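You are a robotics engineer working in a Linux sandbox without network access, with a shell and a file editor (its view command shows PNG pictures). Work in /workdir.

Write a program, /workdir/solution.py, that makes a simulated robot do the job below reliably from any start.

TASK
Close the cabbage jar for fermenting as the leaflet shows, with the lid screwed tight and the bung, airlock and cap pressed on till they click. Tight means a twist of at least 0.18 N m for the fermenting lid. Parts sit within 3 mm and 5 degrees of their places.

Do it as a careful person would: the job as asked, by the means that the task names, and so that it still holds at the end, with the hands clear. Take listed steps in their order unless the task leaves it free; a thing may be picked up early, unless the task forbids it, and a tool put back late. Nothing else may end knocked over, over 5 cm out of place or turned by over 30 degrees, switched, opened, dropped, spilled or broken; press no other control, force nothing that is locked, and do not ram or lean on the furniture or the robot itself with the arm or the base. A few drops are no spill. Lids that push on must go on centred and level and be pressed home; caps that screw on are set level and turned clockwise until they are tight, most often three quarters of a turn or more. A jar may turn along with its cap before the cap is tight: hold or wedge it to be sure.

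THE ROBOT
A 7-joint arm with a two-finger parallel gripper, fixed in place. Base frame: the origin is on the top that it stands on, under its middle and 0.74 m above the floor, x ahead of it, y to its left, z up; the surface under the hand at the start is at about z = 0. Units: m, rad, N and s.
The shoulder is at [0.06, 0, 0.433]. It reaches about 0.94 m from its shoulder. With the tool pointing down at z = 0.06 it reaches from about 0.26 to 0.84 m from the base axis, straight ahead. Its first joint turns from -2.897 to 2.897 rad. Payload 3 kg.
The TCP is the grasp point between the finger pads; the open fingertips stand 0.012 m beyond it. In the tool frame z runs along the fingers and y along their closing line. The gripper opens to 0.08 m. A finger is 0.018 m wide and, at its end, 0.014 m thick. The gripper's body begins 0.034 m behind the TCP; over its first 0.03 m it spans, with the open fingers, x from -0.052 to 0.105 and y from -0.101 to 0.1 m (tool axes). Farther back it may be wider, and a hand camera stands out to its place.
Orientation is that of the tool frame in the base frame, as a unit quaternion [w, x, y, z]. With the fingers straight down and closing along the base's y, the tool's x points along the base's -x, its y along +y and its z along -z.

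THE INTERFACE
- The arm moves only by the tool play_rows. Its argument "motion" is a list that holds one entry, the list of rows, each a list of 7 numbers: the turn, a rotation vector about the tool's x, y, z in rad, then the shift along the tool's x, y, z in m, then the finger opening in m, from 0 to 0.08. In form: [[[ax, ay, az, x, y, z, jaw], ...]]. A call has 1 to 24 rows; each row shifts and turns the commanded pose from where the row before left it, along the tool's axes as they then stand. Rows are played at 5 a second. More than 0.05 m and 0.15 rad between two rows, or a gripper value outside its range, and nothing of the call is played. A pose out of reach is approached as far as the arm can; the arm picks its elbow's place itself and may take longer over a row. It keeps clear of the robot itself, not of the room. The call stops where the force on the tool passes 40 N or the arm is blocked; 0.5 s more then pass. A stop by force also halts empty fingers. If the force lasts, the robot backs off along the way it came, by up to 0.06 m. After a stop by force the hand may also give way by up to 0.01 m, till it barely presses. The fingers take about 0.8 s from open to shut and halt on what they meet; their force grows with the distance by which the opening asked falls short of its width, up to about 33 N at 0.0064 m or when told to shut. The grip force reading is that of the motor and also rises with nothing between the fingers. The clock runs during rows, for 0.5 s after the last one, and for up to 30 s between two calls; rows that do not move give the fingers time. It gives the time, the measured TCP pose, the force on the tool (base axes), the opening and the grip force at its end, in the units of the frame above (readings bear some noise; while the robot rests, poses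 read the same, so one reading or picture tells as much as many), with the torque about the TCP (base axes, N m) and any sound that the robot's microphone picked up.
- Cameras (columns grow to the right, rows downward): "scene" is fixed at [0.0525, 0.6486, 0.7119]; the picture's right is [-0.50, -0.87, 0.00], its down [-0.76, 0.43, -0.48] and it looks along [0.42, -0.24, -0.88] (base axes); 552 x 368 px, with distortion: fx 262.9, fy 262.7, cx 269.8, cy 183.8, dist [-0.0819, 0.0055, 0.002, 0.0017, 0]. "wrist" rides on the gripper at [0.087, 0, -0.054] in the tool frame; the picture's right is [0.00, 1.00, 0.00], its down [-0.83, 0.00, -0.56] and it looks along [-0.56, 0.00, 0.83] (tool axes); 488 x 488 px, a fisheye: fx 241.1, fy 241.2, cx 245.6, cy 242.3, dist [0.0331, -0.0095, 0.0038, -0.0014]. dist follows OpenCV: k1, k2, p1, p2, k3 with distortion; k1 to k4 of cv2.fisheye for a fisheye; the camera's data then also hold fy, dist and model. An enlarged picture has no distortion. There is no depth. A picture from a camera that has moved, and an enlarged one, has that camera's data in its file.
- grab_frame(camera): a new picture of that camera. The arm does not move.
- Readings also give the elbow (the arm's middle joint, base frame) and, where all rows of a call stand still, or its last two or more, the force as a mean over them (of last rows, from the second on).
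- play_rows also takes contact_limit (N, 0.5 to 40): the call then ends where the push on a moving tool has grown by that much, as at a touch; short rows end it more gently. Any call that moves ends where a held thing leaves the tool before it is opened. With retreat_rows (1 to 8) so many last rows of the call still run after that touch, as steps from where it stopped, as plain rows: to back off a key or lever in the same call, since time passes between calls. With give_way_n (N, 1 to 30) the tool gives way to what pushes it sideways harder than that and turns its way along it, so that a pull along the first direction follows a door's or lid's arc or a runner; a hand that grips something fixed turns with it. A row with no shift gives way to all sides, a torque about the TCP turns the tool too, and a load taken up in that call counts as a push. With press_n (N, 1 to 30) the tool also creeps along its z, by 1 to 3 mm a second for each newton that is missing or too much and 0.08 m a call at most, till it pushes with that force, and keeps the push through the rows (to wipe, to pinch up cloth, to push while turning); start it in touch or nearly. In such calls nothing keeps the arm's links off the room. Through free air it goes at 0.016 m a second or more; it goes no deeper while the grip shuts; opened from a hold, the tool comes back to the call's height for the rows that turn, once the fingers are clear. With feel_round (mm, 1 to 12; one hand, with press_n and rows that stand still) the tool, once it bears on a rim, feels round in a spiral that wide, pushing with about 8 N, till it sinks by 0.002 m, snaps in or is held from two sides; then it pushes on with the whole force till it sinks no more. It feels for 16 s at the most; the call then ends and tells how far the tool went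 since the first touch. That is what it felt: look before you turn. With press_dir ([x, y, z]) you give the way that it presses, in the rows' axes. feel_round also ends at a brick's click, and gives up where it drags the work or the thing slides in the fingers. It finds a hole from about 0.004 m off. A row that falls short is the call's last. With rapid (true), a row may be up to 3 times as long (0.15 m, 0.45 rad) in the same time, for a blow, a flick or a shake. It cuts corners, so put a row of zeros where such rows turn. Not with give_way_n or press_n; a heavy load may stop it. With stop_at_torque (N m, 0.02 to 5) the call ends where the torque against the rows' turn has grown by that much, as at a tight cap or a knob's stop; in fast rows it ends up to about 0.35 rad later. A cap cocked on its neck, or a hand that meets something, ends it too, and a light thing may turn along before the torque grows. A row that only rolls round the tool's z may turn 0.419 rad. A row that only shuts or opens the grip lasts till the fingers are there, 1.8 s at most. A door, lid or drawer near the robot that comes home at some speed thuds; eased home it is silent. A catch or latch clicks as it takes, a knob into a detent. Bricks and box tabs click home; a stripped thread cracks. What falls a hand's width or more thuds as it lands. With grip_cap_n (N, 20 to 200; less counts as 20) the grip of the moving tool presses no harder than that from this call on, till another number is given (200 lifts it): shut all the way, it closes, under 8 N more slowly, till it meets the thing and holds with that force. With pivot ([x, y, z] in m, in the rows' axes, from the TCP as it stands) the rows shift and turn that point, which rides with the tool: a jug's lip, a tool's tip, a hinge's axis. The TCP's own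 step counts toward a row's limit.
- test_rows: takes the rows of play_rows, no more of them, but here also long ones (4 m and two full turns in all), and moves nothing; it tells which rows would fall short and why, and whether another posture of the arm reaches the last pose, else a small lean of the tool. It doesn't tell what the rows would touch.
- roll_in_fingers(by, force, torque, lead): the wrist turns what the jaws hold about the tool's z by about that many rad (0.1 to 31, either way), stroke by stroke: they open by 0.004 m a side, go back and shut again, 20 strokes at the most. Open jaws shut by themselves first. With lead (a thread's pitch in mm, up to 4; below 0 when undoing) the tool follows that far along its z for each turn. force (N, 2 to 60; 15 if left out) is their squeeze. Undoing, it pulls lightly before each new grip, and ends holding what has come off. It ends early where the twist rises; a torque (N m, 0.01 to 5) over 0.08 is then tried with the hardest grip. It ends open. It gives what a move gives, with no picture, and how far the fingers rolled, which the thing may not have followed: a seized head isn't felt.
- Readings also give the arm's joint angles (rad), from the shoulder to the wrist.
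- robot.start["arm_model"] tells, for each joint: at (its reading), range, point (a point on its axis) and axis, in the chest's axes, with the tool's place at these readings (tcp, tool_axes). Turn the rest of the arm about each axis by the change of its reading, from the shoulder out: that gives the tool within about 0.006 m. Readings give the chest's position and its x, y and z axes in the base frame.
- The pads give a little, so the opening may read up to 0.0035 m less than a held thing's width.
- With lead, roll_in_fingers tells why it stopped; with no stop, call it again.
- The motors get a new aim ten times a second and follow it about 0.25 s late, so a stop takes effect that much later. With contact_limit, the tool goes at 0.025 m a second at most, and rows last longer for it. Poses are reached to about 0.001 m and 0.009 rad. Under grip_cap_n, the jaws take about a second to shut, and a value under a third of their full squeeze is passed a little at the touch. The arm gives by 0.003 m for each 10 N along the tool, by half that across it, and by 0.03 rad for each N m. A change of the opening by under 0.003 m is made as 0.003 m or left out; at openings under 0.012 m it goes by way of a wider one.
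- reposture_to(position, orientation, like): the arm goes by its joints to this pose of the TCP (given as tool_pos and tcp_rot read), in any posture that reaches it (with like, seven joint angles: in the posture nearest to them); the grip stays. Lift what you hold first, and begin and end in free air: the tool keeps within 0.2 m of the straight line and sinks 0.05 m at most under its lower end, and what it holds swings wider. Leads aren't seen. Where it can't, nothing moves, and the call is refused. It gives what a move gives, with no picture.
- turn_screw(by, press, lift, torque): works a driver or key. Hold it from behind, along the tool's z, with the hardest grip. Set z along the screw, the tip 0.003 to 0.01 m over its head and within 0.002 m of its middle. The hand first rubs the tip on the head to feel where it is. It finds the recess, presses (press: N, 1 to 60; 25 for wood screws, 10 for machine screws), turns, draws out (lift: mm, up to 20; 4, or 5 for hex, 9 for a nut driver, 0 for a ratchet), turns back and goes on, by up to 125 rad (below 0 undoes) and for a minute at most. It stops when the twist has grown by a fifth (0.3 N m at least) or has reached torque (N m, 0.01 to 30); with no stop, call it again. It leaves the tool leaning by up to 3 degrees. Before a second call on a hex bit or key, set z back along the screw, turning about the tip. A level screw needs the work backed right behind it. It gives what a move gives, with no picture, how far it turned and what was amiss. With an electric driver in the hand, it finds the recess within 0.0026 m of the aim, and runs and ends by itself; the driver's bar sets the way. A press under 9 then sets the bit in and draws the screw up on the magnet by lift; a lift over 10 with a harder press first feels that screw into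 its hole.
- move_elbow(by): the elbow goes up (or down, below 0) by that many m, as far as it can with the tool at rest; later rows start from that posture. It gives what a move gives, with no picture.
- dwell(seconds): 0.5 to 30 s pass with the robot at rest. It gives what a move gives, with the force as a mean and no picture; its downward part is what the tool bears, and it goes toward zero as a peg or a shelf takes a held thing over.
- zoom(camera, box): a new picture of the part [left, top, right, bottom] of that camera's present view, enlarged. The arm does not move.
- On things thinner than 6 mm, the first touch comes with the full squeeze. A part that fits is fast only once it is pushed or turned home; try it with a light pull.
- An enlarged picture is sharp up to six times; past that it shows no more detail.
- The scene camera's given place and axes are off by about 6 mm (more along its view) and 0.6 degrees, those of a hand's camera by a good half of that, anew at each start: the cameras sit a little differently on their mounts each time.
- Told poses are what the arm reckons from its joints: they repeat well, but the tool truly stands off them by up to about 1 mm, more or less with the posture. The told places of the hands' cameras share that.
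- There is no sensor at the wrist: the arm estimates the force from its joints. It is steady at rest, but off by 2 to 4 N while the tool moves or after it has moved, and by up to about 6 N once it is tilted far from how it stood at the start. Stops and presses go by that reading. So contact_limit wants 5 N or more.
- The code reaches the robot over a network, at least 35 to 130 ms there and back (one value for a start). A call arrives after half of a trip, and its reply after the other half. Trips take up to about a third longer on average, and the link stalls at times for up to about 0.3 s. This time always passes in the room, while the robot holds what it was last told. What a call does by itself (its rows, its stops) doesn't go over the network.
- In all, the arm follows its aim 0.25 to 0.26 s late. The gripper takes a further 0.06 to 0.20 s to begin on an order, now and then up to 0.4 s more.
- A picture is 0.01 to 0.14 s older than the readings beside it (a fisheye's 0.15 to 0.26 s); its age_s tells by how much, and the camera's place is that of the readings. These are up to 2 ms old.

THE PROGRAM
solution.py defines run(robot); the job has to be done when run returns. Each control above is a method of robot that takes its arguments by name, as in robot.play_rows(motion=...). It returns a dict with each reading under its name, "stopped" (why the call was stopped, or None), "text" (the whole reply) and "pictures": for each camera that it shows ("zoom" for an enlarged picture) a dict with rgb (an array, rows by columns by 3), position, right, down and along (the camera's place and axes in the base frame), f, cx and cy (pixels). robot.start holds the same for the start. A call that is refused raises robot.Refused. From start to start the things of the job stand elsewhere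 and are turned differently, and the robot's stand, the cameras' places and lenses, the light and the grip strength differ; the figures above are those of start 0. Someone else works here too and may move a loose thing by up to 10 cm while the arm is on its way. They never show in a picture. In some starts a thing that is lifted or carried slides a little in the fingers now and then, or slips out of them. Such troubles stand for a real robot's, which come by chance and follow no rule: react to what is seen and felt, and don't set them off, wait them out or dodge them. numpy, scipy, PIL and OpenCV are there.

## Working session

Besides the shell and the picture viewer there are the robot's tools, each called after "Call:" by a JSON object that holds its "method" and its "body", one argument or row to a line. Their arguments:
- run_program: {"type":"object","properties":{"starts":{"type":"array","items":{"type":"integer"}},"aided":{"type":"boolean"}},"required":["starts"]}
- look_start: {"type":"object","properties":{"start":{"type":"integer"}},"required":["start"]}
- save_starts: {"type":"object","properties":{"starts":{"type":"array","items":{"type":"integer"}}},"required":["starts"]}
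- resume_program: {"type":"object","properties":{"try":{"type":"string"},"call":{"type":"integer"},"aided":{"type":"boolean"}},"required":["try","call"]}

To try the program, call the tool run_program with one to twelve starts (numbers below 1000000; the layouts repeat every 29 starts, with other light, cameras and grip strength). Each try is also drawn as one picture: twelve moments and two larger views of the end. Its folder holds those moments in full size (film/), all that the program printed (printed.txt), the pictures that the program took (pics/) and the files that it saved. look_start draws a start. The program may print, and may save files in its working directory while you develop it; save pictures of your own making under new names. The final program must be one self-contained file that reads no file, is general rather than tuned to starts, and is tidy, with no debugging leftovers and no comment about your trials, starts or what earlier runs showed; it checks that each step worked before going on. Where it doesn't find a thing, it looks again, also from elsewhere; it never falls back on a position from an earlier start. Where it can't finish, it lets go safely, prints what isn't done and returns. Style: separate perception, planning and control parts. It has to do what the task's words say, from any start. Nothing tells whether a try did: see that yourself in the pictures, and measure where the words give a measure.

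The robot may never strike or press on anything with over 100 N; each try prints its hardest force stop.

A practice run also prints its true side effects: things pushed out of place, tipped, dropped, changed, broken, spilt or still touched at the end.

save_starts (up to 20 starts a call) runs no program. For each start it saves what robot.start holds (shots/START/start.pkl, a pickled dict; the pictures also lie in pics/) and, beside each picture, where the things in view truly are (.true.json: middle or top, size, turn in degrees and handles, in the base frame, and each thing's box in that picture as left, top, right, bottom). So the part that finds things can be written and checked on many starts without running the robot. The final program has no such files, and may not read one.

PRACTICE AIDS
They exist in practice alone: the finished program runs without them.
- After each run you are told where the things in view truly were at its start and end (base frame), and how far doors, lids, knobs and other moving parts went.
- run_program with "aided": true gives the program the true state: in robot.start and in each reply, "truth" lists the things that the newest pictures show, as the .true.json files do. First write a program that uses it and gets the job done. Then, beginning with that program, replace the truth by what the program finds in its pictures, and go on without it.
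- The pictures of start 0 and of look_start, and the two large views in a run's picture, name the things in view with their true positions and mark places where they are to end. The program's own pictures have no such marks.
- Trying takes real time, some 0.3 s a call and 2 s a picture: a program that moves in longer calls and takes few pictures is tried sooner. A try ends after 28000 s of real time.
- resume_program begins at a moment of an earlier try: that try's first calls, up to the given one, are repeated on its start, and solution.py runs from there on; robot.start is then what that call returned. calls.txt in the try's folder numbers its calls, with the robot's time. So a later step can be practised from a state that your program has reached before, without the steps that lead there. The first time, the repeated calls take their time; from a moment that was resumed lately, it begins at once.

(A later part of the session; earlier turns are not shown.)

```bash
cd /workdir && cat src/50_job.py
```

```text
@dataclass
class Load:
    """What the fingers hold."""
    part: Part
    hold: Pose      # the tool's pose in the part's frame
    origin: Route   # by which it was taken
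    width: float    # the opening as it read when the grip was taken


class Handler:
    """Moves the hand about, finds loose parts, picks them up and puts them down."""

    def __init__(self, robot):
        self.arm, self.world = Arm(robot), World()
        self.eyes = Eyes(self.arm)
        self.planner = Planner(Kinematics(robot.start), self.world)
        self.route = None
        self.load = None

    def enter(self, routes):
        """Goes over to the first route that the robot confirms, and returns that route."""
        refused = []
        for route in routes:
            traits = np.r_[route.path[-1], route.twist]
            if all(abs(traits - other).max() > 0.25 for other in refused):
                if self.cross_to(route):
                    return route
                refused.append(traits)
                if len(refused) == 10:
                    break
        raise NoWay("the hand finds no clear way")

    def cross_to(self, route):
        """Goes from the present route to the upper stretch of another. A load goes no higher than it has to.
        Returns whether the hand got there, and can follow the rest of the route."""
        points, stations = hand_points(round(self.arm.opening, 2)), (-1, -1)
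        if self.load:
            points = np.r_[points, load_points(self.load.part, self.load.hold)]
            stations = self.planner.crossing(self.route, route, points) if self.route else stations
        note("route", route, stations)
        self.leave(stations[0])
        hops = self.planner.transit(self.arm.joints, route.path[stations[1]], points)
        if not hops or not all(self.arm.jump(*hop) for hop in hops):
            return False
        return not route.lead.any() or self.arm.can_follow(route.stations()[stations[1] - 1::-1])

    def descend(self, route):
        self.route = route
        if not self.load:
            self.arm.jaw = route.opening
        self.arm.move(route.near + 0.15 * route.rise)
        self.arm.move(route.near, step=0.012)

    def lift(self):
        """Goes back up the last stretch of the present route. A part that sticks on the jar is left there."""
        here, route, load = self.arm.pose, self.route, self.load
        below_near = route.near.p[2] - here.p[2]
        if load and here.p[2] > 0.1 and below_near > 0.006:
            self.arm.move(here + 0.006 * Z, step=0.002)
            if self.arm.pull > 9:
                self.arm.move(here, step=0.002)
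                self.let_go(route.opening)
                raise Trouble(f"the {load.part.name} sticks on the jar")
        if below_near > 0.002:
            self.arm.move(here + route.lead * below_near / route.lead[2], step=0.015)

    def leave(self, station=-1):
        """Goes back up the present route, from wherever on it the hand is, to its top or another station."""
        if self.route:
            self.lift()
            self.arm.move(Pose(self.route.stations()[station].p, self.arm.pose.R), within=0.1)
            self.route = None

    def wanted(self):
        return [part for part in PARTS
                if part not in self.world.fitted and not (self.load and self.load.part is part)]

    def look_from(self, routes):
        """A wide view from the best of some outlooks, as a list; empty if none can be reached."""
        try:
            self.enter(routes)
        except NoWay:
            return []
        return [self.eyes.wide()]

    def seek(self, part):
        """The pose of a loose part; if that is not known, looks from more and more places."""
        azimuth = bearing(self.world.last_seen.get(part, self.world.holder).p - self.planner.kinematics.foot)
        outlooks = [(0, 0.42, False), (0, 0.42, True), (0.5, 0.6, False), (-0.5, 0.6, False)]
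        outlooks += [(swing, 0.42, inward) for swing in (0.7, -0.7, 1.4, -1.4, -2.1) for inward in (True, False)]
        views = []
        for swing, radius, inward in outlooks:
            if part not in self.world.loose:
                views = views[-1:] + self.look_from(self.planner.over_table(azimuth + swing, radius, inward))
                self.world.study(views, self.wanted())
        if part not in self.world.loose:
            raise Trouble(f"the {part.name} is nowhere to be seen")
        return self.world.loose[part]

    def take(self, part):
        """Picks a part up. Returns False if the hand finds no clear way to it."""
        for _ in range(6):
            pose = self.seek(part)
            routes = itertools.chain(self.planner.to_part(part, pose), self.planner.to_cornered(part, pose))
            try:
                route = self.enter(routes)
            except NoWay:
                return False
            if self.world.study([self.eyes.wide()], self.wanted()):
                continue
            self.descend(route)
            seen = self.world.look_again(self.eyes.close(part.middle(pose), part.shape.size / 2 + 0.03), part)
            if seen:
                hold = pose.inverse() @ route.goal
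                shift, angle = route.goal.gap(seen @ hold)
                note("correction", shift, angle, route.gap)
                if shift + 0.1 * angle < min(0.008, 0.001 + route.gap / 2):
                    self.route = replace(route, goal=seen @ hold)
                    self.close_on(part, seen)
                    del self.world.loose[part]
                    self.lift()
                    return True
        raise Trouble(f"the {part.name} is never where it was last seen")

    def close_on(self, part, pose):
        """Goes down the last stretch of the present route and shuts the fingers on a part."""
        route = self.route
        self.arm.move(route.goal + 0.6 * route.lead, step=0.012)
        if any(self.arm.feel(route.goal + share * route.lead, 9) for share in (0.15, 0)):
            raise Trouble(f"the hand touched something on its way to the {part.name}")
        if self.arm.pose.gap(route.goal)[0] > 0.005:
            raise Trouble(f"the arm cannot reach down to the {part.name}")
        if part in self.world.fitted:
            self.arm.grip_gently(part.squeeze, part.width)
        else:
            self.arm.grip(part.squeeze)
        note("gripped", part.name, self.arm.opening, self.arm.reading["grasp_force"], self.arm.pose.p - route.goal.p)
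        least = 0.001 if part.shows_skirt(pose) else part.width - (0.007 if part is BUNG else 0.0045)
        if not least < self.arm.opening < route.opening - 0.003:
            raise Trouble(f"the fingers shut to {1000 * self.arm.opening:.0f} mm, which is not the {part.name}")
        self.load = Load(part, pose.inverse() @ route.goal @ Pose(-Y * route.aside), route, self.arm.opening)

    def see_hold(self, gripped=True):
        """How the part sits between the fingers now, or None if it does not show there."""
        part, hold = self.load.part, self.load.hold
        view = self.eyes.close(part.middle(self.arm.pose @ hold.inverse()), part.shape.size / 2 + 0.025)
        return find_in_hand(view, part, hold, gripped)

    def check_hold(self):
        hold = self.see_hold()
        if hold is None:
            raise Trouble(f"the {self.load.part.name} does not show between the fingers")
        self.load.hold = hold

    def still_holds(self):
        """A slip that the robot told of is checked by eye: a lightly held part can set off a false alarm."""
        return (self.load and self.arm.opening > self.load.width - 0.002
                and (not self.arm.slipped or self.see_hold()))

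    def let_go(self, opening):
        self.arm.grip(opening)
        self.load = None

    def set_down(self, goal, opening):
        """Feels its way down the last stretch to the table, and lets the part go there."""
        part = self.load.part
        if not self.arm.feel(goal + 0.004 * Z, 6):
            self.arm.feel(goal + 0.0005 * -Z, 6, step=0.001)
        self.world.loose[part] = self.world.last_seen[part] = settled(part, goal @ self.load.hold.inverse())
        self.let_go(opening)

    def turn_over(self):
        """Swings an upturned part round on the spot, so that it tips on to its foot."""
        part, hold = self.load.part, self.load.hold
        swing, retreat, route = self.planner.turning_over(part, hold, self.arm.joints) or (None,) * 3
        if not route or not self.arm.can_follow((swing + retreat + route.stations())[1::2]):
            raise NoWay(f"there is no room to turn the {part.name} over")
        note("turning over", route)
        self.arm.sweep(swing)
        self.set_down(swing[-1].at_height(best_release(part, hold).height), route.opening)
        self.route = route
        self.arm.sweep(retreat)

    def put_down(self):
        """Sets the held part down where it is easy to take again, or else where it came from."""
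        load = self.load
        try:
            if turns_over(load.part, load.hold):
                self.turn_over()
            else:
                self.descend(self.enter(self.planner.to_table(load.part, load.hold, load.origin.opening)))
        except NoWay:
            self.planner.mishaps.append(load.origin.goal)
            self.descend(self.enter([load.origin]))
        if self.load:
            self.set_down(self.route.goal, self.route.opening)
        self.leave()


# ======================================================================================
# The job
# ======================================================================================

class Job(Handler):
    """Builds the jar up part by part."""

    ATTEMPTS = 10
    NUDGES = [0.00055 * np.sqrt(k) * heading(2.4 * k) for k in range(10)]

    def survey(self):
        """Finds the jar, sets the hand camera right on its holder, and looks over the table."""
        foot, views = self.planner.kinematics.foot, [self.eyes.first["wrist"]]
        fit = find_holder(views[0]) or find_holder(self.eyes.first["scene"])
        azimuth = bearing(self.arm.pose.p - foot)
        for stop in sorted(np.arange(-2.1, 2.2, 0.6), key=lambda angle: abs(angle - azimuth)):
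            if not fit:
                fit = best([find_holder(view) for view in self.look_from(self.planner.over_table(stop, 0.42))], 0)
        if not fit:
            raise Trouble("the jar is nowhere to be seen")
        self.world.holder = fit.pose
        azimuth = bearing(fit.pose.p - foot)
        for swing, radius in ((0.9, 0.42), (0.4, 0.55), (-1.5, 0.38), (-0.85, 0.42), (-0.2, 0.42)):
            views += self.look_from(self.planner.over_table(azimuth + swing, radius))
        fit = best([find_holder(view) for view in views[-2:]], 0) or fit
        self.world.holder = fit.pose
        for _ in range(2):
            close = self.jar_views((1, 0, -1), self.world.holder.p + 0.04 * Z, 0.13)
            holder = calibrate(self.world.holder, close, views)
            if holder:
                self.world.holder = holder
                self.world.see_neck(close[::2])
                note("holder", holder, self.eyes.cameras["wrist"].error)
                self.world.study(views, PARTS)
                return
        raise Trouble("the views of the jar's holder do not agree")

    def jar_views(self, sides, point, radius):
        views = []
        for side in sides:
            self.enter(self.planner.over_jar(side))
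            views.append(self.eyes.close(point, radius))
        return views

    def fetch(self, part):
        """Picks a part up in a grip that fits the jar. If other parts hem it in, they are moved away first."""
        for _ in range(8):
            if self.take(part):
                if self.load.origin.direct:
                    return
            elif not any(self.take(other) for other in self.world.neighbours(part)):
                self.world.forget(part)
                raise NoWay("the hand finds no clear way to it")
            self.put_down()
        raise Trouble(f"there is no grip on the {part.name} that fits the jar")

    def insert(self, part):
        """Lowers the held part on to its seat; where it sticks, tries again a little to the side.
        The bung goes in more easily at some turns than at others, so it is also turned between tries."""
        try:
            route = self.enter(self.planner.to_jar(part, self.load.hold))
        except NoWay:
            self.planner.rule_out(part, self.load.hold)
            raise
        seated = route.goal @ self.load.hold.inverse()
        self.descend(route)
        self.arm.clicked = False
        for nudge, swing in zip(self.NUDGES, itertools.cycle((0.0, np.pi / 4 * (part is BUNG)))):
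            self.check_hold()
            self.route = replace(route, goal=(seated + nudge) @ self.load.hold)
            if self.lower(part, seated.turned(Z * swing) + nudge):
                self.world.fitted[part] = seated
                return
            self.lift()
        raise Trouble(f"the {part.name} does not go on")

    def lower(self, part, pose):
        """Brings the held part down to a pose, slowly enough not to jolt the jar. Returns whether it got there.

        The bung first finds its hole in the soft grip, and is then gripped hard and pressed in.
        """
        hold, above = self.load.hold, part.mouth - pose.p[2]
        goal = pose @ hold
        self.arm.move(goal + Z * (above + 0.011))
        if self.arm.pose.gap(goal)[1] < 0.012:
            goal = Pose(pose.p, self.arm.pose.R @ hold.R.T) @ hold
        for gap in (0.008, 0.005, 0.0025):
            self.arm.move(goal + Z * (above + gap))
        note("at mouth", (self.arm.pose.p - goal.p) * 1000, (self.arm.pose @ hold.inverse()).lean)

        def arrived():
            note("lowered", (self.arm.pose.p - goal.p) * 1000, self.arm.reading["wrist_force"], self.arm.clicked)
            return self.arm.clicked or self.arm.pose.p[2] - goal.p[2] < part.play

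        if part is BUNG:
            self.arm.feel(goal + Z * (above - 0.003), 10, step=0.0005)
            self.push_bung(goal.p[2] + 0.0008)
            return arrived()
        for _ in range(2):
            self.arm.feel(goal, 6, step=0.001)
            if arrived():
                if part in (DISC, WEIGHT, BELL):
                    self.arm.settle(goal.at_height(self.arm.pose.p[2]))
                return True
        return False

    def take_fitted(self, part):
        """Takes a new grip from above on a part that is on the jar."""
        pose = self.world.fitted[part]
        self.descend(self.enter(self.planner.to_fitted(part, pose)))
        self.close_on(part, pose)

    def turned(self):
        """How far the hand has turned clockwise from the goal of its route."""
        middle = self.route.twist / 2
        return middle + wrap(bearing(self.route.goal.R[:, 0]) - bearing(self.arm.pose.R[:, 0]) - middle)

    def arc(self, angle, step, rise=0.0, pitch=0.0):
        """Poses about the held part's axis, from the present turn of the hand to the given one.
        They begin higher by rise, and sink by pitch for each full turn."""
        start, goal = self.turned(), self.route.goal.at_height(self.arm.pose.p[2] + rise)
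        return [goal.turned(-Z * stop, (goal @ self.load.hold.inverse()).p) + Z * pitch * (start - stop) / (2 * np.pi)
                for stop in np.linspace(start, angle, 2 + int(abs(angle - start) / step))[1:]]

    def even_hold(self):
        """The present hold, as it would be had the part not slid in the fingers."""
        return Pose(Z * grip_height(self.load.part, slant_of(self.load.hold)), self.load.hold.R)

    def grip_again(self, squeeze):
        """Opens the fingers, turns back to where the twist began, and shuts them evenly on the part."""
        load = self.load
        self.arm.grip(load.part.width + 0.016)
        self.arm.sweep(self.arc(0.0, 0.14, rise=0.003))
        seen = self.see_hold(gripped=False)
        if seen is None:
            raise Trouble(f"the {load.part.name} does not show on the jar")
        load.hold = self.even_hold()
        self.route.goal = Pose(self.arm.pose @ seen.inverse().p, self.route.goal.R @ load.hold.R.T) @ load.hold
        self.arm.settle(self.route.goal)
        note("settled", self.route.goal.local(self.arm.pose.p) * 1000)
        self.arm.grip_gently(squeeze, load.part.width)
        note("gripped again", self.route.goal.local(self.arm.pose.p) * 1000, self.arm.opening, self.arm.reading["grasp_force"], self.arm.reading["wrist_force"])
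        if abs(self.arm.opening - load.part.width) > 0.0045:
            raise Trouble(f"the fingers missed the {load.part.name}")

    def screw_tight(self):
        """Turns the lid until the torque stops it, and stops it again as soon as it is turned on."""
        was_hard, stopped, total = False, "", 0.0
        while total < 16:
            slid = self.load.hold.gap(self.even_hold())[0] > 0.0025
            if slid or self.turned() > self.route.twist - 0.2 or (stopped and not was_hard):
                self.grip_again(LID.squeeze)
            start, (step, torque) = self.turned(), (0.04, 0.5) if was_hard else (0.1, 0.4)
            rise = np.clip(-(self.arm.pull + 3) * self.arm.GIVE / 2, -0.001, 0.001)
            end = min(start + 23.5 * step, self.route.twist)
            stopped = self.arm.twist(self.arc(end, step, rise, THREAD_PITCH), torque)
            angle, height = self.turned() - start, (self.arm.pose @ self.load.hold.inverse()).p[2] - LID.seat
            note("twist", angle, stopped[:40], height * 1000, self.arm.reading["torque"], self.arm.reading["wrist_force"], self.arm.opening)
            if "torque" in stopped and was_hard and angle < 0.35:
                if height > 0.003:
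                    raise Trouble("the lid jams before it is down")
                return
            was_hard, total = "torque" in stopped, total + max(angle, 0.3)
        raise Trouble("the lid turns without getting tight")

    def press(self, forces, floor=0.0):
        """Presses with each force in turn, until there is a click, the hand is down at floor, or it skids aside.
        The arm bends sideways under the load, which would tilt the part, so its aim is shifted against that."""
        start, shifted = self.arm.pose.p, np.zeros(3)
        for force in forces:
            aside = flat(start - self.arm.pose.p)
            self.arm.press(force, aside)
            shifted += aside
            note("pressed", force, (self.arm.pose.p - self.route.goal.p) * 1000, self.arm.reading["wrist_force"], self.arm.clicked)
            if self.arm.clicked or self.arm.pose.p[2] < floor or norm(flat(self.arm.pose.p - start)) > 0.0025:
                break
        self.arm.ease_off(-shifted)
        note("eased", (self.arm.pose.p - self.route.goal.p) * 1000, self.arm.reading["wrist_force"])

    def push_bung(self, floor=0.0):
        """Grips the bung hard and slides it down its hole, with too little force to jolt the jar."""
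        self.arm.grip(0.0)
        if not self.arm.clicked:
            self.press((10, 15, 20, 20), floor)

    def press_home(self, part):
        if part is BUNG and not self.arm.clicked:
            self.turn_to_click(part)
        if not self.arm.clicked:
            self.press((10, 15, 20, 25, 30))
        if not self.arm.clicked:
            raise Trouble(f"the {part.name} does not click")

    def loosen(self, squeeze):
        """Takes the hand's push off the part, grips it anew, and centres the twist on it as it stands."""
        self.arm.move(self.arm.pose + 0.0009 * Z)
        self.arm.grip(self.load.part.width + 0.004)
        self.arm.grip(squeeze)
        self.check_hold()
        foot = self.load.hold.inverse().p
        self.route.goal += flat(self.arm.pose @ foot - self.route.goal @ foot)

    def turn_to_click(self, part):
        """Turns a part in its seat. The grip is as light as will do, so that its snap does not jolt the jar;
        such a grip can set off the robot's slip alarm, though the part cannot fall."""
        for take_hold, pinch in ((self.loosen, 0.0007), (self.grip_again, 0.0012), (self.grip_again, 0.0018)):
            take_hold(part.width - pinch)
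            note("light", self.arm.opening, self.arm.reading["grasp_force"], self.arm.reading["wrist_force"], self.arm.clicked)
            start, end = self.turned(), self.route.twist
            for angle in np.linspace(start, end, 2 + int(abs(end - start) / 0.21))[1:]:
                if not self.arm.clicked:
                    with contextlib.suppress(Slip):
                        self.arm.sweep(self.arc(angle, 0.11))
                    note("turned", angle, (self.arm.pose.p - self.route.goal.p) * 1000, self.arm.reading["wrist_force"], self.arm.reading["grasp_force"], self.arm.clicked)
            if self.arm.clicked:
                return
        self.grip_again(0.0)

    def inspect(self, part):
        """Looks at the jar from two sides, and notes whether and where it carries the part."""
        self.world.fitted.pop(part, None)
        seat = self.world.seat(part)
        views = self.jar_views((1, -1), part.middle(seat), part.shape.size / 2 + 0.035)
        if part in (DISC, WEIGHT):
            self.world.see_neck(views)
        pose = find_on_jar(views, part, seat)
        if pose:
            self.world.fitted[part] = pose.at_height(max(pose.p[2], part.seat))

    def set_right(self, part):
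        """Takes hold of a part that is on the jar already, and brings it to its seat if it is not there."""
        pose, seat, centred = self.world.fitted[part], self.world.seat(part), self.world.centred(part)
        self.take_fitted(part)
        if part in (DISC, WEIGHT) and pose.p[2] < seat.p[2] + part.play:
            self.arm.settle(self.route.goal + flat(seat.p - pose.p))
        elif not centred:
            del self.world.fitted[part]
            self.insert(part)
        elif part is BUNG:
            self.push_bung()

    def put_on(self, part):
        """One attempt at a step of the leaflet."""
        if part in self.world.fitted:
            self.set_right(part)
        else:
            self.fetch(part)
            self.insert(part)
            if part is AIRLOCK and not self.arm.clicked:
                self.let_go(part.width + part.ease)
                self.take_fitted(part)
        if part is LID:
            self.screw_tight()
        elif part in SNAP_FITS:
            self.press_home(part)
        self.let_go(part.width + part.ease)
        self.inspect(part)
        if not self.is_home(part):
            raise Trouble(f"the {part.name} does not sit right on the jar")

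    def is_home(self, part):
        return part in self.world.fitted and (self.arm.clicked if part in SNAP_FITS else self.world.seated(part))

    def clear_hand(self):
        """Gets the hand empty and up after a mishap."""
        part = self.load and self.load.part
        if part not in self.world.fitted and self.still_holds():
            self.put_down()
            self.world.study([self.eyes.wide()], [part])
        else:
            if part:
                self.world.last_seen[part] = Pose(self.arm.pose.p)
            self.let_go(max(self.arm.jaw, self.route.opening if self.route else 0.08))
            self.leave()

    def recover(self, part):
        """Notes where a mishap came, clears the hand, and finds out if the part is on the jar."""
        at_jar = norm(flat(self.arm.pose.p - self.world.holder.p)) < 0.1
        if self.route:
            self.planner.mishaps.append(self.route.goal)
        self.clear_hand()
        if at_jar and part not in self.world.loose:
            self.inspect(part)

    def complete(self, part):
        self.arm.clicked = False
        for attempt in range(self.ATTEMPTS):
            self.world.leeway = min(0.0002 * attempt, 0.001)
            try:
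                if attempt:
                    self.recover(part)
                if part is LID or not self.is_home(part):
                    self.put_on(part)
                return
            except Trouble as trouble:
                print(f"{part.name}: {trouble}")
        raise Trouble(f"the {part.name} could not be put on")

    def give_up(self):
        """Leaves the hand empty and clear of everything, as far as that can be done."""
        for _ in range(2):
            try:
                self.clear_hand()
                return
            except Trouble as trouble:
                print(f"While letting go: {trouble}")


def run(robot):
    job, todo = Job(robot), list(PARTS)
    try:
        job.survey()
        while todo:
            note("=====", todo[0].name)
            job.complete(todo[0])
            todo.pop(0)
        print("The jar is closed.")
    except Trouble as trouble:
        print(f"Stopped: {trouble}. Not done: {', '.join(part.name for part in todo)}.")
        job.give_up()
```

```bash
cd /workdir && cat src/21_find.py
```

```text
def best(fits, least):
    """The fit with the highest score, if that is at least the given one."""
    return max((fit for fit in fits if fit.score >= least), key=lambda fit: fit.score, default=None)


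def find_holder(view):
    """The jar's holder, sought around every patch of shredded cabbage."""
    fits = []
    for place, _ in blobs(view, KRAUT, 0.08, 0.008, wood_around=0):
        for yaw in np.arange(4) * np.pi / 8:
            guess = Pose(flat(place), turn(Z * yaw))
            fits.append(match([view], HOLDER, guess, on_table(0.012, 0.15), screens=GLASS.at(guess)))
    return best([fit for fit in fits if fit.share > 0.25], 0.42)


def sighting(view, shape, guess, spread, **options):
    """A shape's outline, the pixels where the view shows it, and their weights; or None."""
    fit = match([view], shape, guess, spread, **options)
    if fit.edges < 0.5:
        return None
    outline = Outline(view, shape, fit.pose, options.get("screens", ()))
    offset, contrast = view.find_edges(outline.pixels, outline.normals, 2)
    return outline, outline.pixels + offset[:, None] * outline.normals, np.clip(contrast / 8, 0, 1)


def calibrate(holder, holder_views, open_hand_views):
    """Fits the hand camera's mounting error and the holder's pose together, to the holder from
    different sides and to the finger pads. Returns the holder's pose, or None if they disagree."""
    far = [sighting(view, HOLDER, holder, (0.006, 0.006, 0.004, 0.015, 0.015, 0.03), screens=GLASS.at(holder))
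           for view in holder_views]
    near = [sighting(view.unscreened(), OPEN_PADS, view.tool, (0.003, 0.003, 0.005, 0.01, 0.01, 0.01), axes=view.told.R)
            for view in open_hand_views]
    far, near = list(filter(None, far)), list(filter(None, near))
    if len(far) < 2 or not near:
        return None
    spread = np.r_[0.003, 0.003, 0.005, [0.006] * 3, 0.02, 0.02, 0.001, 0.1]

    def holder_at(state):
        return holder.turned(Z * state[9]) + state[6:9]

    def misses(state, sightings):
        return np.concatenate([
            ((outline.view.project(pose @ outline.points, state[:6]) - seen) * outline.normals).sum(1) * weight
            for outline, seen, weight in sightings
            for pose in [holder_at(state) if sightings is far else outline.view.tool]])

    state = least_squares(lambda s: np.r_[misses(s * spread, far), misses(s * spread, near), 0.5 * s],
                          np.zeros(10), loss="soft_l1", f_scale=0.5).x * spread
    note("calibrated", len(far), len(near), [np.median(abs(misses(state, group))) for group in (far, near)])
    if max(np.median(abs(misses(state, group))) for group in (far, near)) > 0.8:
        return None
    holder_views[0].camera.error = state[:6]
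    return holder_at(state)


def is_round(lean):
    """Whether a part at this lean looks the same from all sides."""
    return np.sin(lean) < 0.3


def seeker(view, part, pose, spread, screens):
    """A matcher for a part that has slid on the table by about spread."""
    yaw_spread = 0 if is_round(pose.lean) else min(0.3, 60 * spread)
    return Matcher([view], part.shape, pose, on_table(spread, yaw_spread), pivot=part.middle(pose), screens=screens)


def follow(view, part, pose, spread, screens=()):
    """Finds a part on the table again, within about spread of where it was."""
    return seeker(view, part, pose, spread, screens).search().refine().result()


def patch_height(part, lean):
    """How high over the table the middle of a resting part's patch of colour lies."""
    height = part.middle(part.resting(np.zeros(3), lean))[2]
    return min(height, 0.017) if is_round(lean) else height


def fit_rests(view, part, place, level, rests, screens, yaw=0.0):
    """Fits of a part that shows at a place, for each of the given ways of resting on a top at that level."""
    fits = []
    for lean, _ in rests:
        rise = patch_height(part, lean)
        spot = view.eye + (place - view.eye) * (level + rise - view.eye[2]) / (place[2] - view.eye[2]) - Z * rise
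        yaws = (0.0,) if is_round(lean) else yaw + np.arange(8) * np.pi / 4
        seekers = [seeker(view, part, part.resting(spot, lean, angle), 0.2 * part.radius + 0.004, screens).search()
                   for angle in yaws]
        fits += [matcher.refine().result() for matcher in sorted(seekers, key=lambda matcher: -matcher.merit)[:3]]
    return fits


def rated(view, part, pose, screens):
    """How well a part fits at a pose, allowing for small errors in the camera's place."""
    slack = (0.001, 0.001, 0.001, 0.015, 0.015, 0.015)
    fit = Matcher([view], part.shape, pose, slack, pivot=part.middle(pose), screens=screens).refine().result()
    return replace(fit, pose=pose)


def fit_propped(view, part, guesses, screens):
    """The fit of a part that leans on something, from guesses in its ordinary rests; or None."""
    fits = []
    for pose in guesses:
        for spread in (0.2, 0.1):
            fit = match([view], part.shape, pose, [spread * part.radius] * 3 + [spread] * 3,
                        pivot=part.middle(pose), screens=screens)
            pose = fit.pose
        fits.append(fit)
    note("propped", part.name, *[(_fmt(fit), _fmt(fit.pose)) for fit in fits])
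    return best([fit for fit in fits if fit.edges > 0.65 and -0.004 < part.spot(fit.pose)[2] < 0.035], 0.55)


def find_part(view, part, rests, screens, level):
    """Every place where the view seems to show the part: on the table, or on a top at a higher level."""
    area = 0.0022 if part is AIRLOCK else np.pi * (part.radius ** 2 - 0.6 * part.offset ** 2)
    rise = patch_height(part, rests[0][0])
    fits = [best(fit_rests(view, part, place, level, rests, screens, yaw), 0.45)
            for place, yaw in blobs(view, part.shape.colour, level + rise, area, wood_around=0.0 if level else 0.3)
            if view.shows(place, screens) and (not level or distance(screens, place - Z * (rise + 0.001)) < 0)]
    return [fit for fit in fits if fit and fit.share > 0.4]


def right_face(view, pose):
    """The seal's pose, turned over if need be: only its foot shows a dark groove between two bright rims."""
    facing = unit(view.eye - SEAL.middle(pose)) @ pose.axis
    rings = pose @ (Z * SEAL.height * (facing > 0)
                    + mm(35.2, 38.7, 42.2)[:, None, None] * heading(np.arange(60) * np.pi / 30))
    inner, middle, outer = sample(view.tint[..., 0] + view.tint[..., 2], view.project(rings))
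    darker = ((inner + outer) / 2 - middle)[view.shows(rings[1])]
    note("groove", np.median(darker), facing)
    if abs(facing) < 0.35 or (np.mean(darker > 0.25) > 0.5) == (facing < 0):
        return pose
    return SEAL.resting(SEAL.spot(pose), np.pi - pose.lean, bearing(-pose.axis) * (not is_round(pose.lean)))


def find_block(view):
    """The drying block, sought around every small dark spot that could be one of its holes."""
    fits = []
    for place, _ in blobs(view, SHADOW, 0.022, 0.00015):
        for yaw in np.arange(16) * np.pi / 8:
            guess = Pose(flat(place) + 0.035 * heading(yaw), turn(Z * yaw))
            fits.append(Matcher([view], BLOCK, guess, on_table(0.001, 0.12), pivot=place).search())
    fits = sorted(fits, key=lambda matcher: -matcher.merit)[:3]
    fits = [matcher.refine().result() for matcher in fits]
    return next((fit.pose for fit in fits if fit.share > 0.6 and fit.edges > 0.9), None)


class TableTop:
    """A plan of the places where some view showed bare wood."""

    CELL, HALF = 0.01, 110

    def __init__(self):
        ticks = np.arange(-self.HALF, self.HALF + 1) * self.CELL
        self.cells = np.stack([*np.meshgrid(ticks, ticks), np.zeros((len(ticks),) * 2)], -1)
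        self.wood = np.zeros(self.cells.shape[:2], np.float32)

    def add(self, view):
        self.wood = np.maximum(self.wood, sample(view.likeness(WOOD, 1), view.project(self.cells)))

    def _read(self, plan, points):
        return sample(plan, points[..., :2] / self.CELL + self.HALF)

    def bare(self, points):
        return self._read(self.wood, points)

    def room(self, points):
        """The distance from each point to the nearest place that was not seen bare."""
        return self._read(np.float32(ndimage.distance_transform_edt(self.wood > 0.4) * self.CELL), points)

    def edge(self, place, way):
        """A pose on the edge of the table that lies roughly this way from a place; x points outwards."""
        cells, marks = self.cells[self.wood > 0.5] - place, np.arange(0, 0.4, self.CELL)
        yaws = bearing(way) + np.linspace(-0.6, 0.6, 61)
        counts = np.array([np.histogram(cells @ heading(yaw), marks)[0] for yaw in yaws], float)
        drops = ndimage.correlate1d(counts, (1, 1, 1, -1, -1, -1), mode="nearest")
        i, j = np.unravel_index(drops.argmax(), drops.shape)
        return Pose(place + marks[j] * heading(yaws[i]), turn(Z * yaws[i]))

    def doubt_reader(self):
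        """A function that gives 1 for low points over wide patches that were not seen bare."""
        covered = ndimage.binary_opening(self.wood < 0.4, np.ones((8, 8)))
        plan = ndimage.binary_dilation(covered, iterations=3).astype(np.float32)
        return lambda points: self._read(plan, points) * (points[..., 2] < 0.16)


def find_leaflet(views, table):
    """The leaflet: paper colour on its face, no wood under it, and wood around its foot."""
    across, up = np.meshgrid(np.linspace(-0.19, 0.19, 7), np.linspace(0.05, 0.95, 4))
    face = np.stack([across, 0.0965 * (up - 1), 0.265 * up], -1).reshape(-1, 3)
    ends = [(side * 0.23, y, 0) for side in (-1, 1) for y in (-0.08, -0.04, 0, 0.04)]
    apron = np.r_[[(x, -0.115, 0) for x in across[0]], ends]

    def score(states):
        axes = turn(states[:, 2:] * Z).transpose(0, 2, 1)
        on_face, around = (points @ axes + flat(states)[:, None] for points in (face, apron))
        paper, count = 0, 8
        for view in views:
            pixels = view.project(on_face)
            paper = paper + sample(view.likeness(LEAFLET.colour, 2) - view.likeness(WOOD, 2), pixels).sum(1)
            count = count + view.contains(pixels).sum(1)
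        return 0.5 * paper / count + table.bare(around).mean(1) - table.bare(flat(on_face)).mean(1)

    random = np.random.default_rng(0)
    states = random.uniform((-0.9, -0.9, -np.pi), (0.9, 0.9, np.pi), (150000, 3))
    foot, front = flat(states), 0.13 * heading(states[:, 2] - np.pi / 2)
    states = states[(table.bare(foot + front) > 0.5) & (table.bare(foot + 0.5 * front) < 0.5)]
    for step in 0.03 * 0.6 ** np.arange(6):
        if not len(states):
            return None
        states = states[np.argsort(-score(states))[:20]]
        jitter = random.normal(size=(40 * len(states), 3)) * (step, step, 4 * step)
        states = np.r_[states, np.repeat(states, 40, 0) + jitter]
    state = states[score(states).argmax()]
    guess = Pose(flat(state), turn(Z * state[2]))
    fits = [match([view], LEAFLET, guess, on_table(0.008, 0.03)) for view in views]
    fit = best([fit for fit in fits if fit.share > 0.4], 0.35)
    return fit.pose if fit else guess if score(state[None])[0] > 0.7 else None


def find_clutter(view, table, shape):
    """The bowl by its level rim, or the head of cabbage by a rim that faces the eye."""
    radius, _, height = shape.lines[0][0][0]
    face = turned_shape([(-1, 0, 1000 * radius)], [(1000 * radius, 0)], shape.colour)
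    places = table.cells[::2, ::2][ndimage.maximum_filter(table.wood, 11)[::2, ::2] > 0.5] + Z * height
    sight = unit(view.eye - places)
    axes = turn(unit(np.cross(Z, sight)) * np.arccos(sight[:, 2:]) * (shape is CABBAGE))
    ring = face.lines[0][0][::3] @ axes.transpose(0, 2, 1)
    score = sum(weight * sample(view.likeness(shape.colour, 1), view.project(places[:, None] + size * ring)).mean(1)
                for size, weight in ((0.4, 1), (0.85, 1), (1.2, -1)))
    score *= view.shows(places) & (sight[:, 2] > 0.45)
    fits = [match([view], face, Pose(places[i], axes[i]), on_table(0.015)) for i in np.argsort(-score)[:2]]
    return best([fit for fit in fits if fit.share > 0.6 and fit.edges > 0.55], 0.47)


def find_in_hand(view, part, hold, gripped):
    """The tool's pose in the frame of the part between its fingers, or None if the part is gone.

    The part is taken to have swung in the fingers only if that fits clearly better. The bung gives
    in the grip, which must not be taken for distance, and it is so dark that few of its edges show.
    """
    tool, sway, soft = view.tool, 0.04 if part.offset else 0.01, gripped and part is BUNG
    shifts, rated = (0.0003 if soft else 0.003, 0.0005 if gripped else 0.002, 0.003), []
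    scales = ((1.0, 1.0), (0.96, 0.96), (0.94, 0.99), (0.89, 0.99)) if soft else ((1.0, 1.0),)
    for (along, across), swing in itertools.product(scales, (0.015, 0.08)):
        fit = match([view], part.shape.squashed(hold.R[:, 1], along, across), tool @ hold.inverse(),
                    (*shifts, sway, swing, sway), axes=tool.R, pivot=tool.p)
        rated.append((fit.edges + (across - swing) / 2, fit))
    _, fit = max(rated, key=lambda entry: entry[0])
    note("in hand", part.name, fit, "shift", (tool.local(fit.pose.p) - hold.inverse().p) * 1000, "turn", np.degrees(turn_vector(tool.R.T @ fit.pose.R @ hold.R)), *["%.2f/%.1f" % (f.edges, np.degrees(turn_vector(tool.R.T @ f.pose.R @ hold.R))[1]) for _, f in rated])
    return fit.pose.inverse() @ tool if fit.edges > (0.35 if part is BUNG else 0.45) else None


def find_on_jar(views, part, seat):
    """The pose of a part at or somewhat above its seat, from views from different sides."""
    spread = (0.0012, 0.0012, 0.0012, 0.02, 0.02, 0)
    fit = match(views, part.shape, seat, spread)
    note("on jar", part.name, fit, seat.inverse() @ fit.pose)
    if fit.score < 0.6:
        rises = np.arange(0.006, part.mouth - part.seat + 0.006, 0.006)
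        fit = best([match(views, part.shape, seat + Z * rise, (0.0036, 0.0036, 0.0036, sway, sway, 0))
                    for rise in rises for sway in (0.06, 0.25)], fit.score + 0.08) or fit
        note("on jar, wider", part.name, fit, seat.inverse() @ fit.pose)
    return fit.pose if fit.edges > 0.4 and fit.colour > 0.15 else None


class World:
    """What is known about the things on the table."""

    def __init__(self):
        self.holder = self.neck = self.leaflet = self.block = self.wall = None
        self.clutter = {}  # the fit from the nearest view, for the bowl and the cabbage
        self.loose, self.last_seen, self.fitted = {}, {}, {}
        self.mistakes = {part: [] for part in PARTS}  # poses at which a part was thought to be, in vain
        self.table = TableTop()
        self.leeway = 0.0  # how much further off its axis a part may stand, now that it has proved hard to centre

    def fixtures(self):
        placed = [(LEAFLET, self.leaflet), (BLOCK, self.block), (HOLDER, self.holder), (WALL, self.wall)]
        placed += [(shape, Pose(flat(fit.pose.p))) for shape, fit in self.clutter.items()]
        return STAND + [solid for shape, pose in placed if pose for solid in shape.at(pose)]

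    def jar(self):
        stack = [solid for part, pose in self.fitted.items() for solid in part.shape.at(pose)]
        return GLASS.at(self.holder) + stack if self.holder else []

    def obstacles(self, but=None):
        return self.fixtures() + [solid for part, pose in self.loose.items() if part is not but
                                  for solid in part.shape.at(pose)]

    def screens(self):
        return self.fixtures() + self.jar()

    def levels(self):
        """The heights of the tops that a falling part can land on."""
        lid = [LID.seat + solid.pose.p[2] + solid.half[2] for solid in LID.shape.solids[1::2]]
        return [0.0, 0.022, 0.03, 0.1] + lid * (LID in self.fitted)

    def forget(self, part):
        if part in self.loose:
            self.mistakes[part].append(self.loose.pop(part))

    def neighbours(self, part):
        """The other loose parts that lie within a hand's breadth of a part, nearest first."""
        place = part.middle(self.loose[part])
        gaps = {other: distance(other.shape.at(pose), place) for other, pose in self.loose.items() if other is not part}
        return sorted((other for other in gaps if gaps[other] < 0.14), key=gaps.get)

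    def seat(self, part):
        """Where the part belongs: upright, on the axis of the part that carries it."""
        below = self.fitted.get(part.base)
        place = below @ (Z * part.base.height) if below else self.neck.p
        return Pose(place).at_height(part.seat)

    def see_neck(self, views):
        """Measures the jar's own axis; the jar has some play in its holder."""
        guess = Pose(flat(self.holder.p))
        fit = match(views, NECK, guess, (0.001, 0.001, 0.0005, 0, 0, 0))
        note("neck", fit, guess.inverse() @ fit.pose)
        self.neck = fit.pose if fit.edges > 0.35 else self.neck or guess

    def centred(self, part):
        """Whether a part on the jar stands upright on its axis, at most its play too high."""
        pose, seat, slack = self.fitted[part], self.seat(part), part.slack + self.leeway
        return norm(flat(pose.p - seat.p)) < slack and pose.lean < 0.06 and pose.p[2] - seat.p[2] < part.play

    def seated(self, part):
        return self.centred(part) and self.fitted[part].p[2] < part.seat + 0.0025

    def study(self, views, wanted):
        """Takes in wide views: drops what is no longer in its place, and seeks what is missing.
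        Returns whether any part or obstacle turned out to be elsewhere."""
        before = [*self.loose.values(), *(fit.pose for fit in self.clutter.values())]
        for view in views:
            self.table.add(view)
            self._verify(view)
        self._seek_fixtures(views)
        for part in wanted:
            rests, levels = (part.rests, self.levels()) if part in self.last_seen else (part.rests[:1], [0.0])
            pose = self.loose.get(part) or self._locate(views, part, rests, levels)
            if pose:
                self.loose[part] = self.last_seen[part] = pose
        return before != [*self.loose.values(), *(fit.pose for fit in self.clutter.values())]

    def _seek_fixtures(self, views):
        self.leaflet = self.leaflet or find_leaflet(views, self.table)
        if self.leaflet:
            place, across = self.leaflet.p, self.leaflet.R[:, 1]
            self.wall = self.table.edge(place, across * np.sign(across @ (place - self.holder.p)))
        for view in views:
            self.block = self.block or find_block(view)
            for shape in (BOWL, CABBAGE):
                fit, known = find_clutter(view, self.table, shape), self.clutter.get(shape)
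                if fit and (not known or fit.pixel < 0.8 * known.pixel):
                    note("clutter", shape is CABBAGE, fit, fit.pose)
                    self.clutter[shape] = fit

    def _locate(self, views, part, rests, levels):
        """The pose where the views best agree that the part rests, or None."""
        def same(a, b):
            return norm(a.p - b.p) < 0.02 and abs(a.lean - b.lean) < 0.1

        screens, others, places = self.screens(), self.obstacles(but=part), []
        fits = [fit for view in views for level in levels for fit in find_part(view, part, rests, screens, level)]
        for fit in sorted(fits, key=lambda fit: fit.pixel):
            if distance(others, part.middle(fit.pose)) > 0 and not any(same(fit.pose, other.pose) for other in places):
                places.append(fit)
        for fit in places:
            seen = [fit] + [follow(view, part, fit.pose, 0.006, screens) for view in views
                            if view.shows(part.middle(fit.pose), screens)]
            fit.edges, fit.colour = np.average([(other.edges, other.colour) for other in seen], 0,
                                               [other.share / other.pixel for other in seen])
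            fit.edges -= 0.2 * sum(same(fit.pose, mistake) for mistake in self.mistakes[part])
        fit = best(places, 0.48)
        note("located", part.name, fit, fit and fit.pose, len(places))
        return fit and fit.pose

    def _verify(self, view):
        for part, pose in list(self.loose.items()):
            screens = self.obstacles(but=part) + self.jar()
            if view.pixel_size(pose.p) < 0.0026 and Outline(view, part.shape, pose, screens).share > 0.8:
                fit = follow(view, part, pose, 0.003, screens)
                if fit.score < 0.35:
                    note("gone", part.name, fit)
                    self.forget(part)

    def look_again(self, view, part):
        """The exact pose of a loose part from a close view, or None if it is no longer there."""
        pose, screens = self.loose[part], self.screens()
        same = follow(view, part, pose, 0.005, screens)
        spot = part.spot(same.pose)
        others = fit_rests(view, part, spot + Z * patch_height(part, pose.lean), spot[2], part.rests, screens)
        same, *others = (rated(view, part, fit.pose, screens) for fit in [same] + others)
        note("close look", part.name, same, *["%.1f" % fit.pose.lean + _fmt(fit) for fit in others if fit.score > 0.5])
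        fit = best(others, same.score + 0.03) or same
        if fit.edges < 0.6:
            ranked = sorted([same] + others, key=lambda other: -other.score)
            fit = fit_propped(view, part, [other.pose for other in ranked[:4] if other.score > 0.15], screens)
        if not fit:
            return self.forget(part)
        self.loose[part] = right_face(view, fit.pose) if part is SEAL else fit.pose
        return self.loose[part]
```

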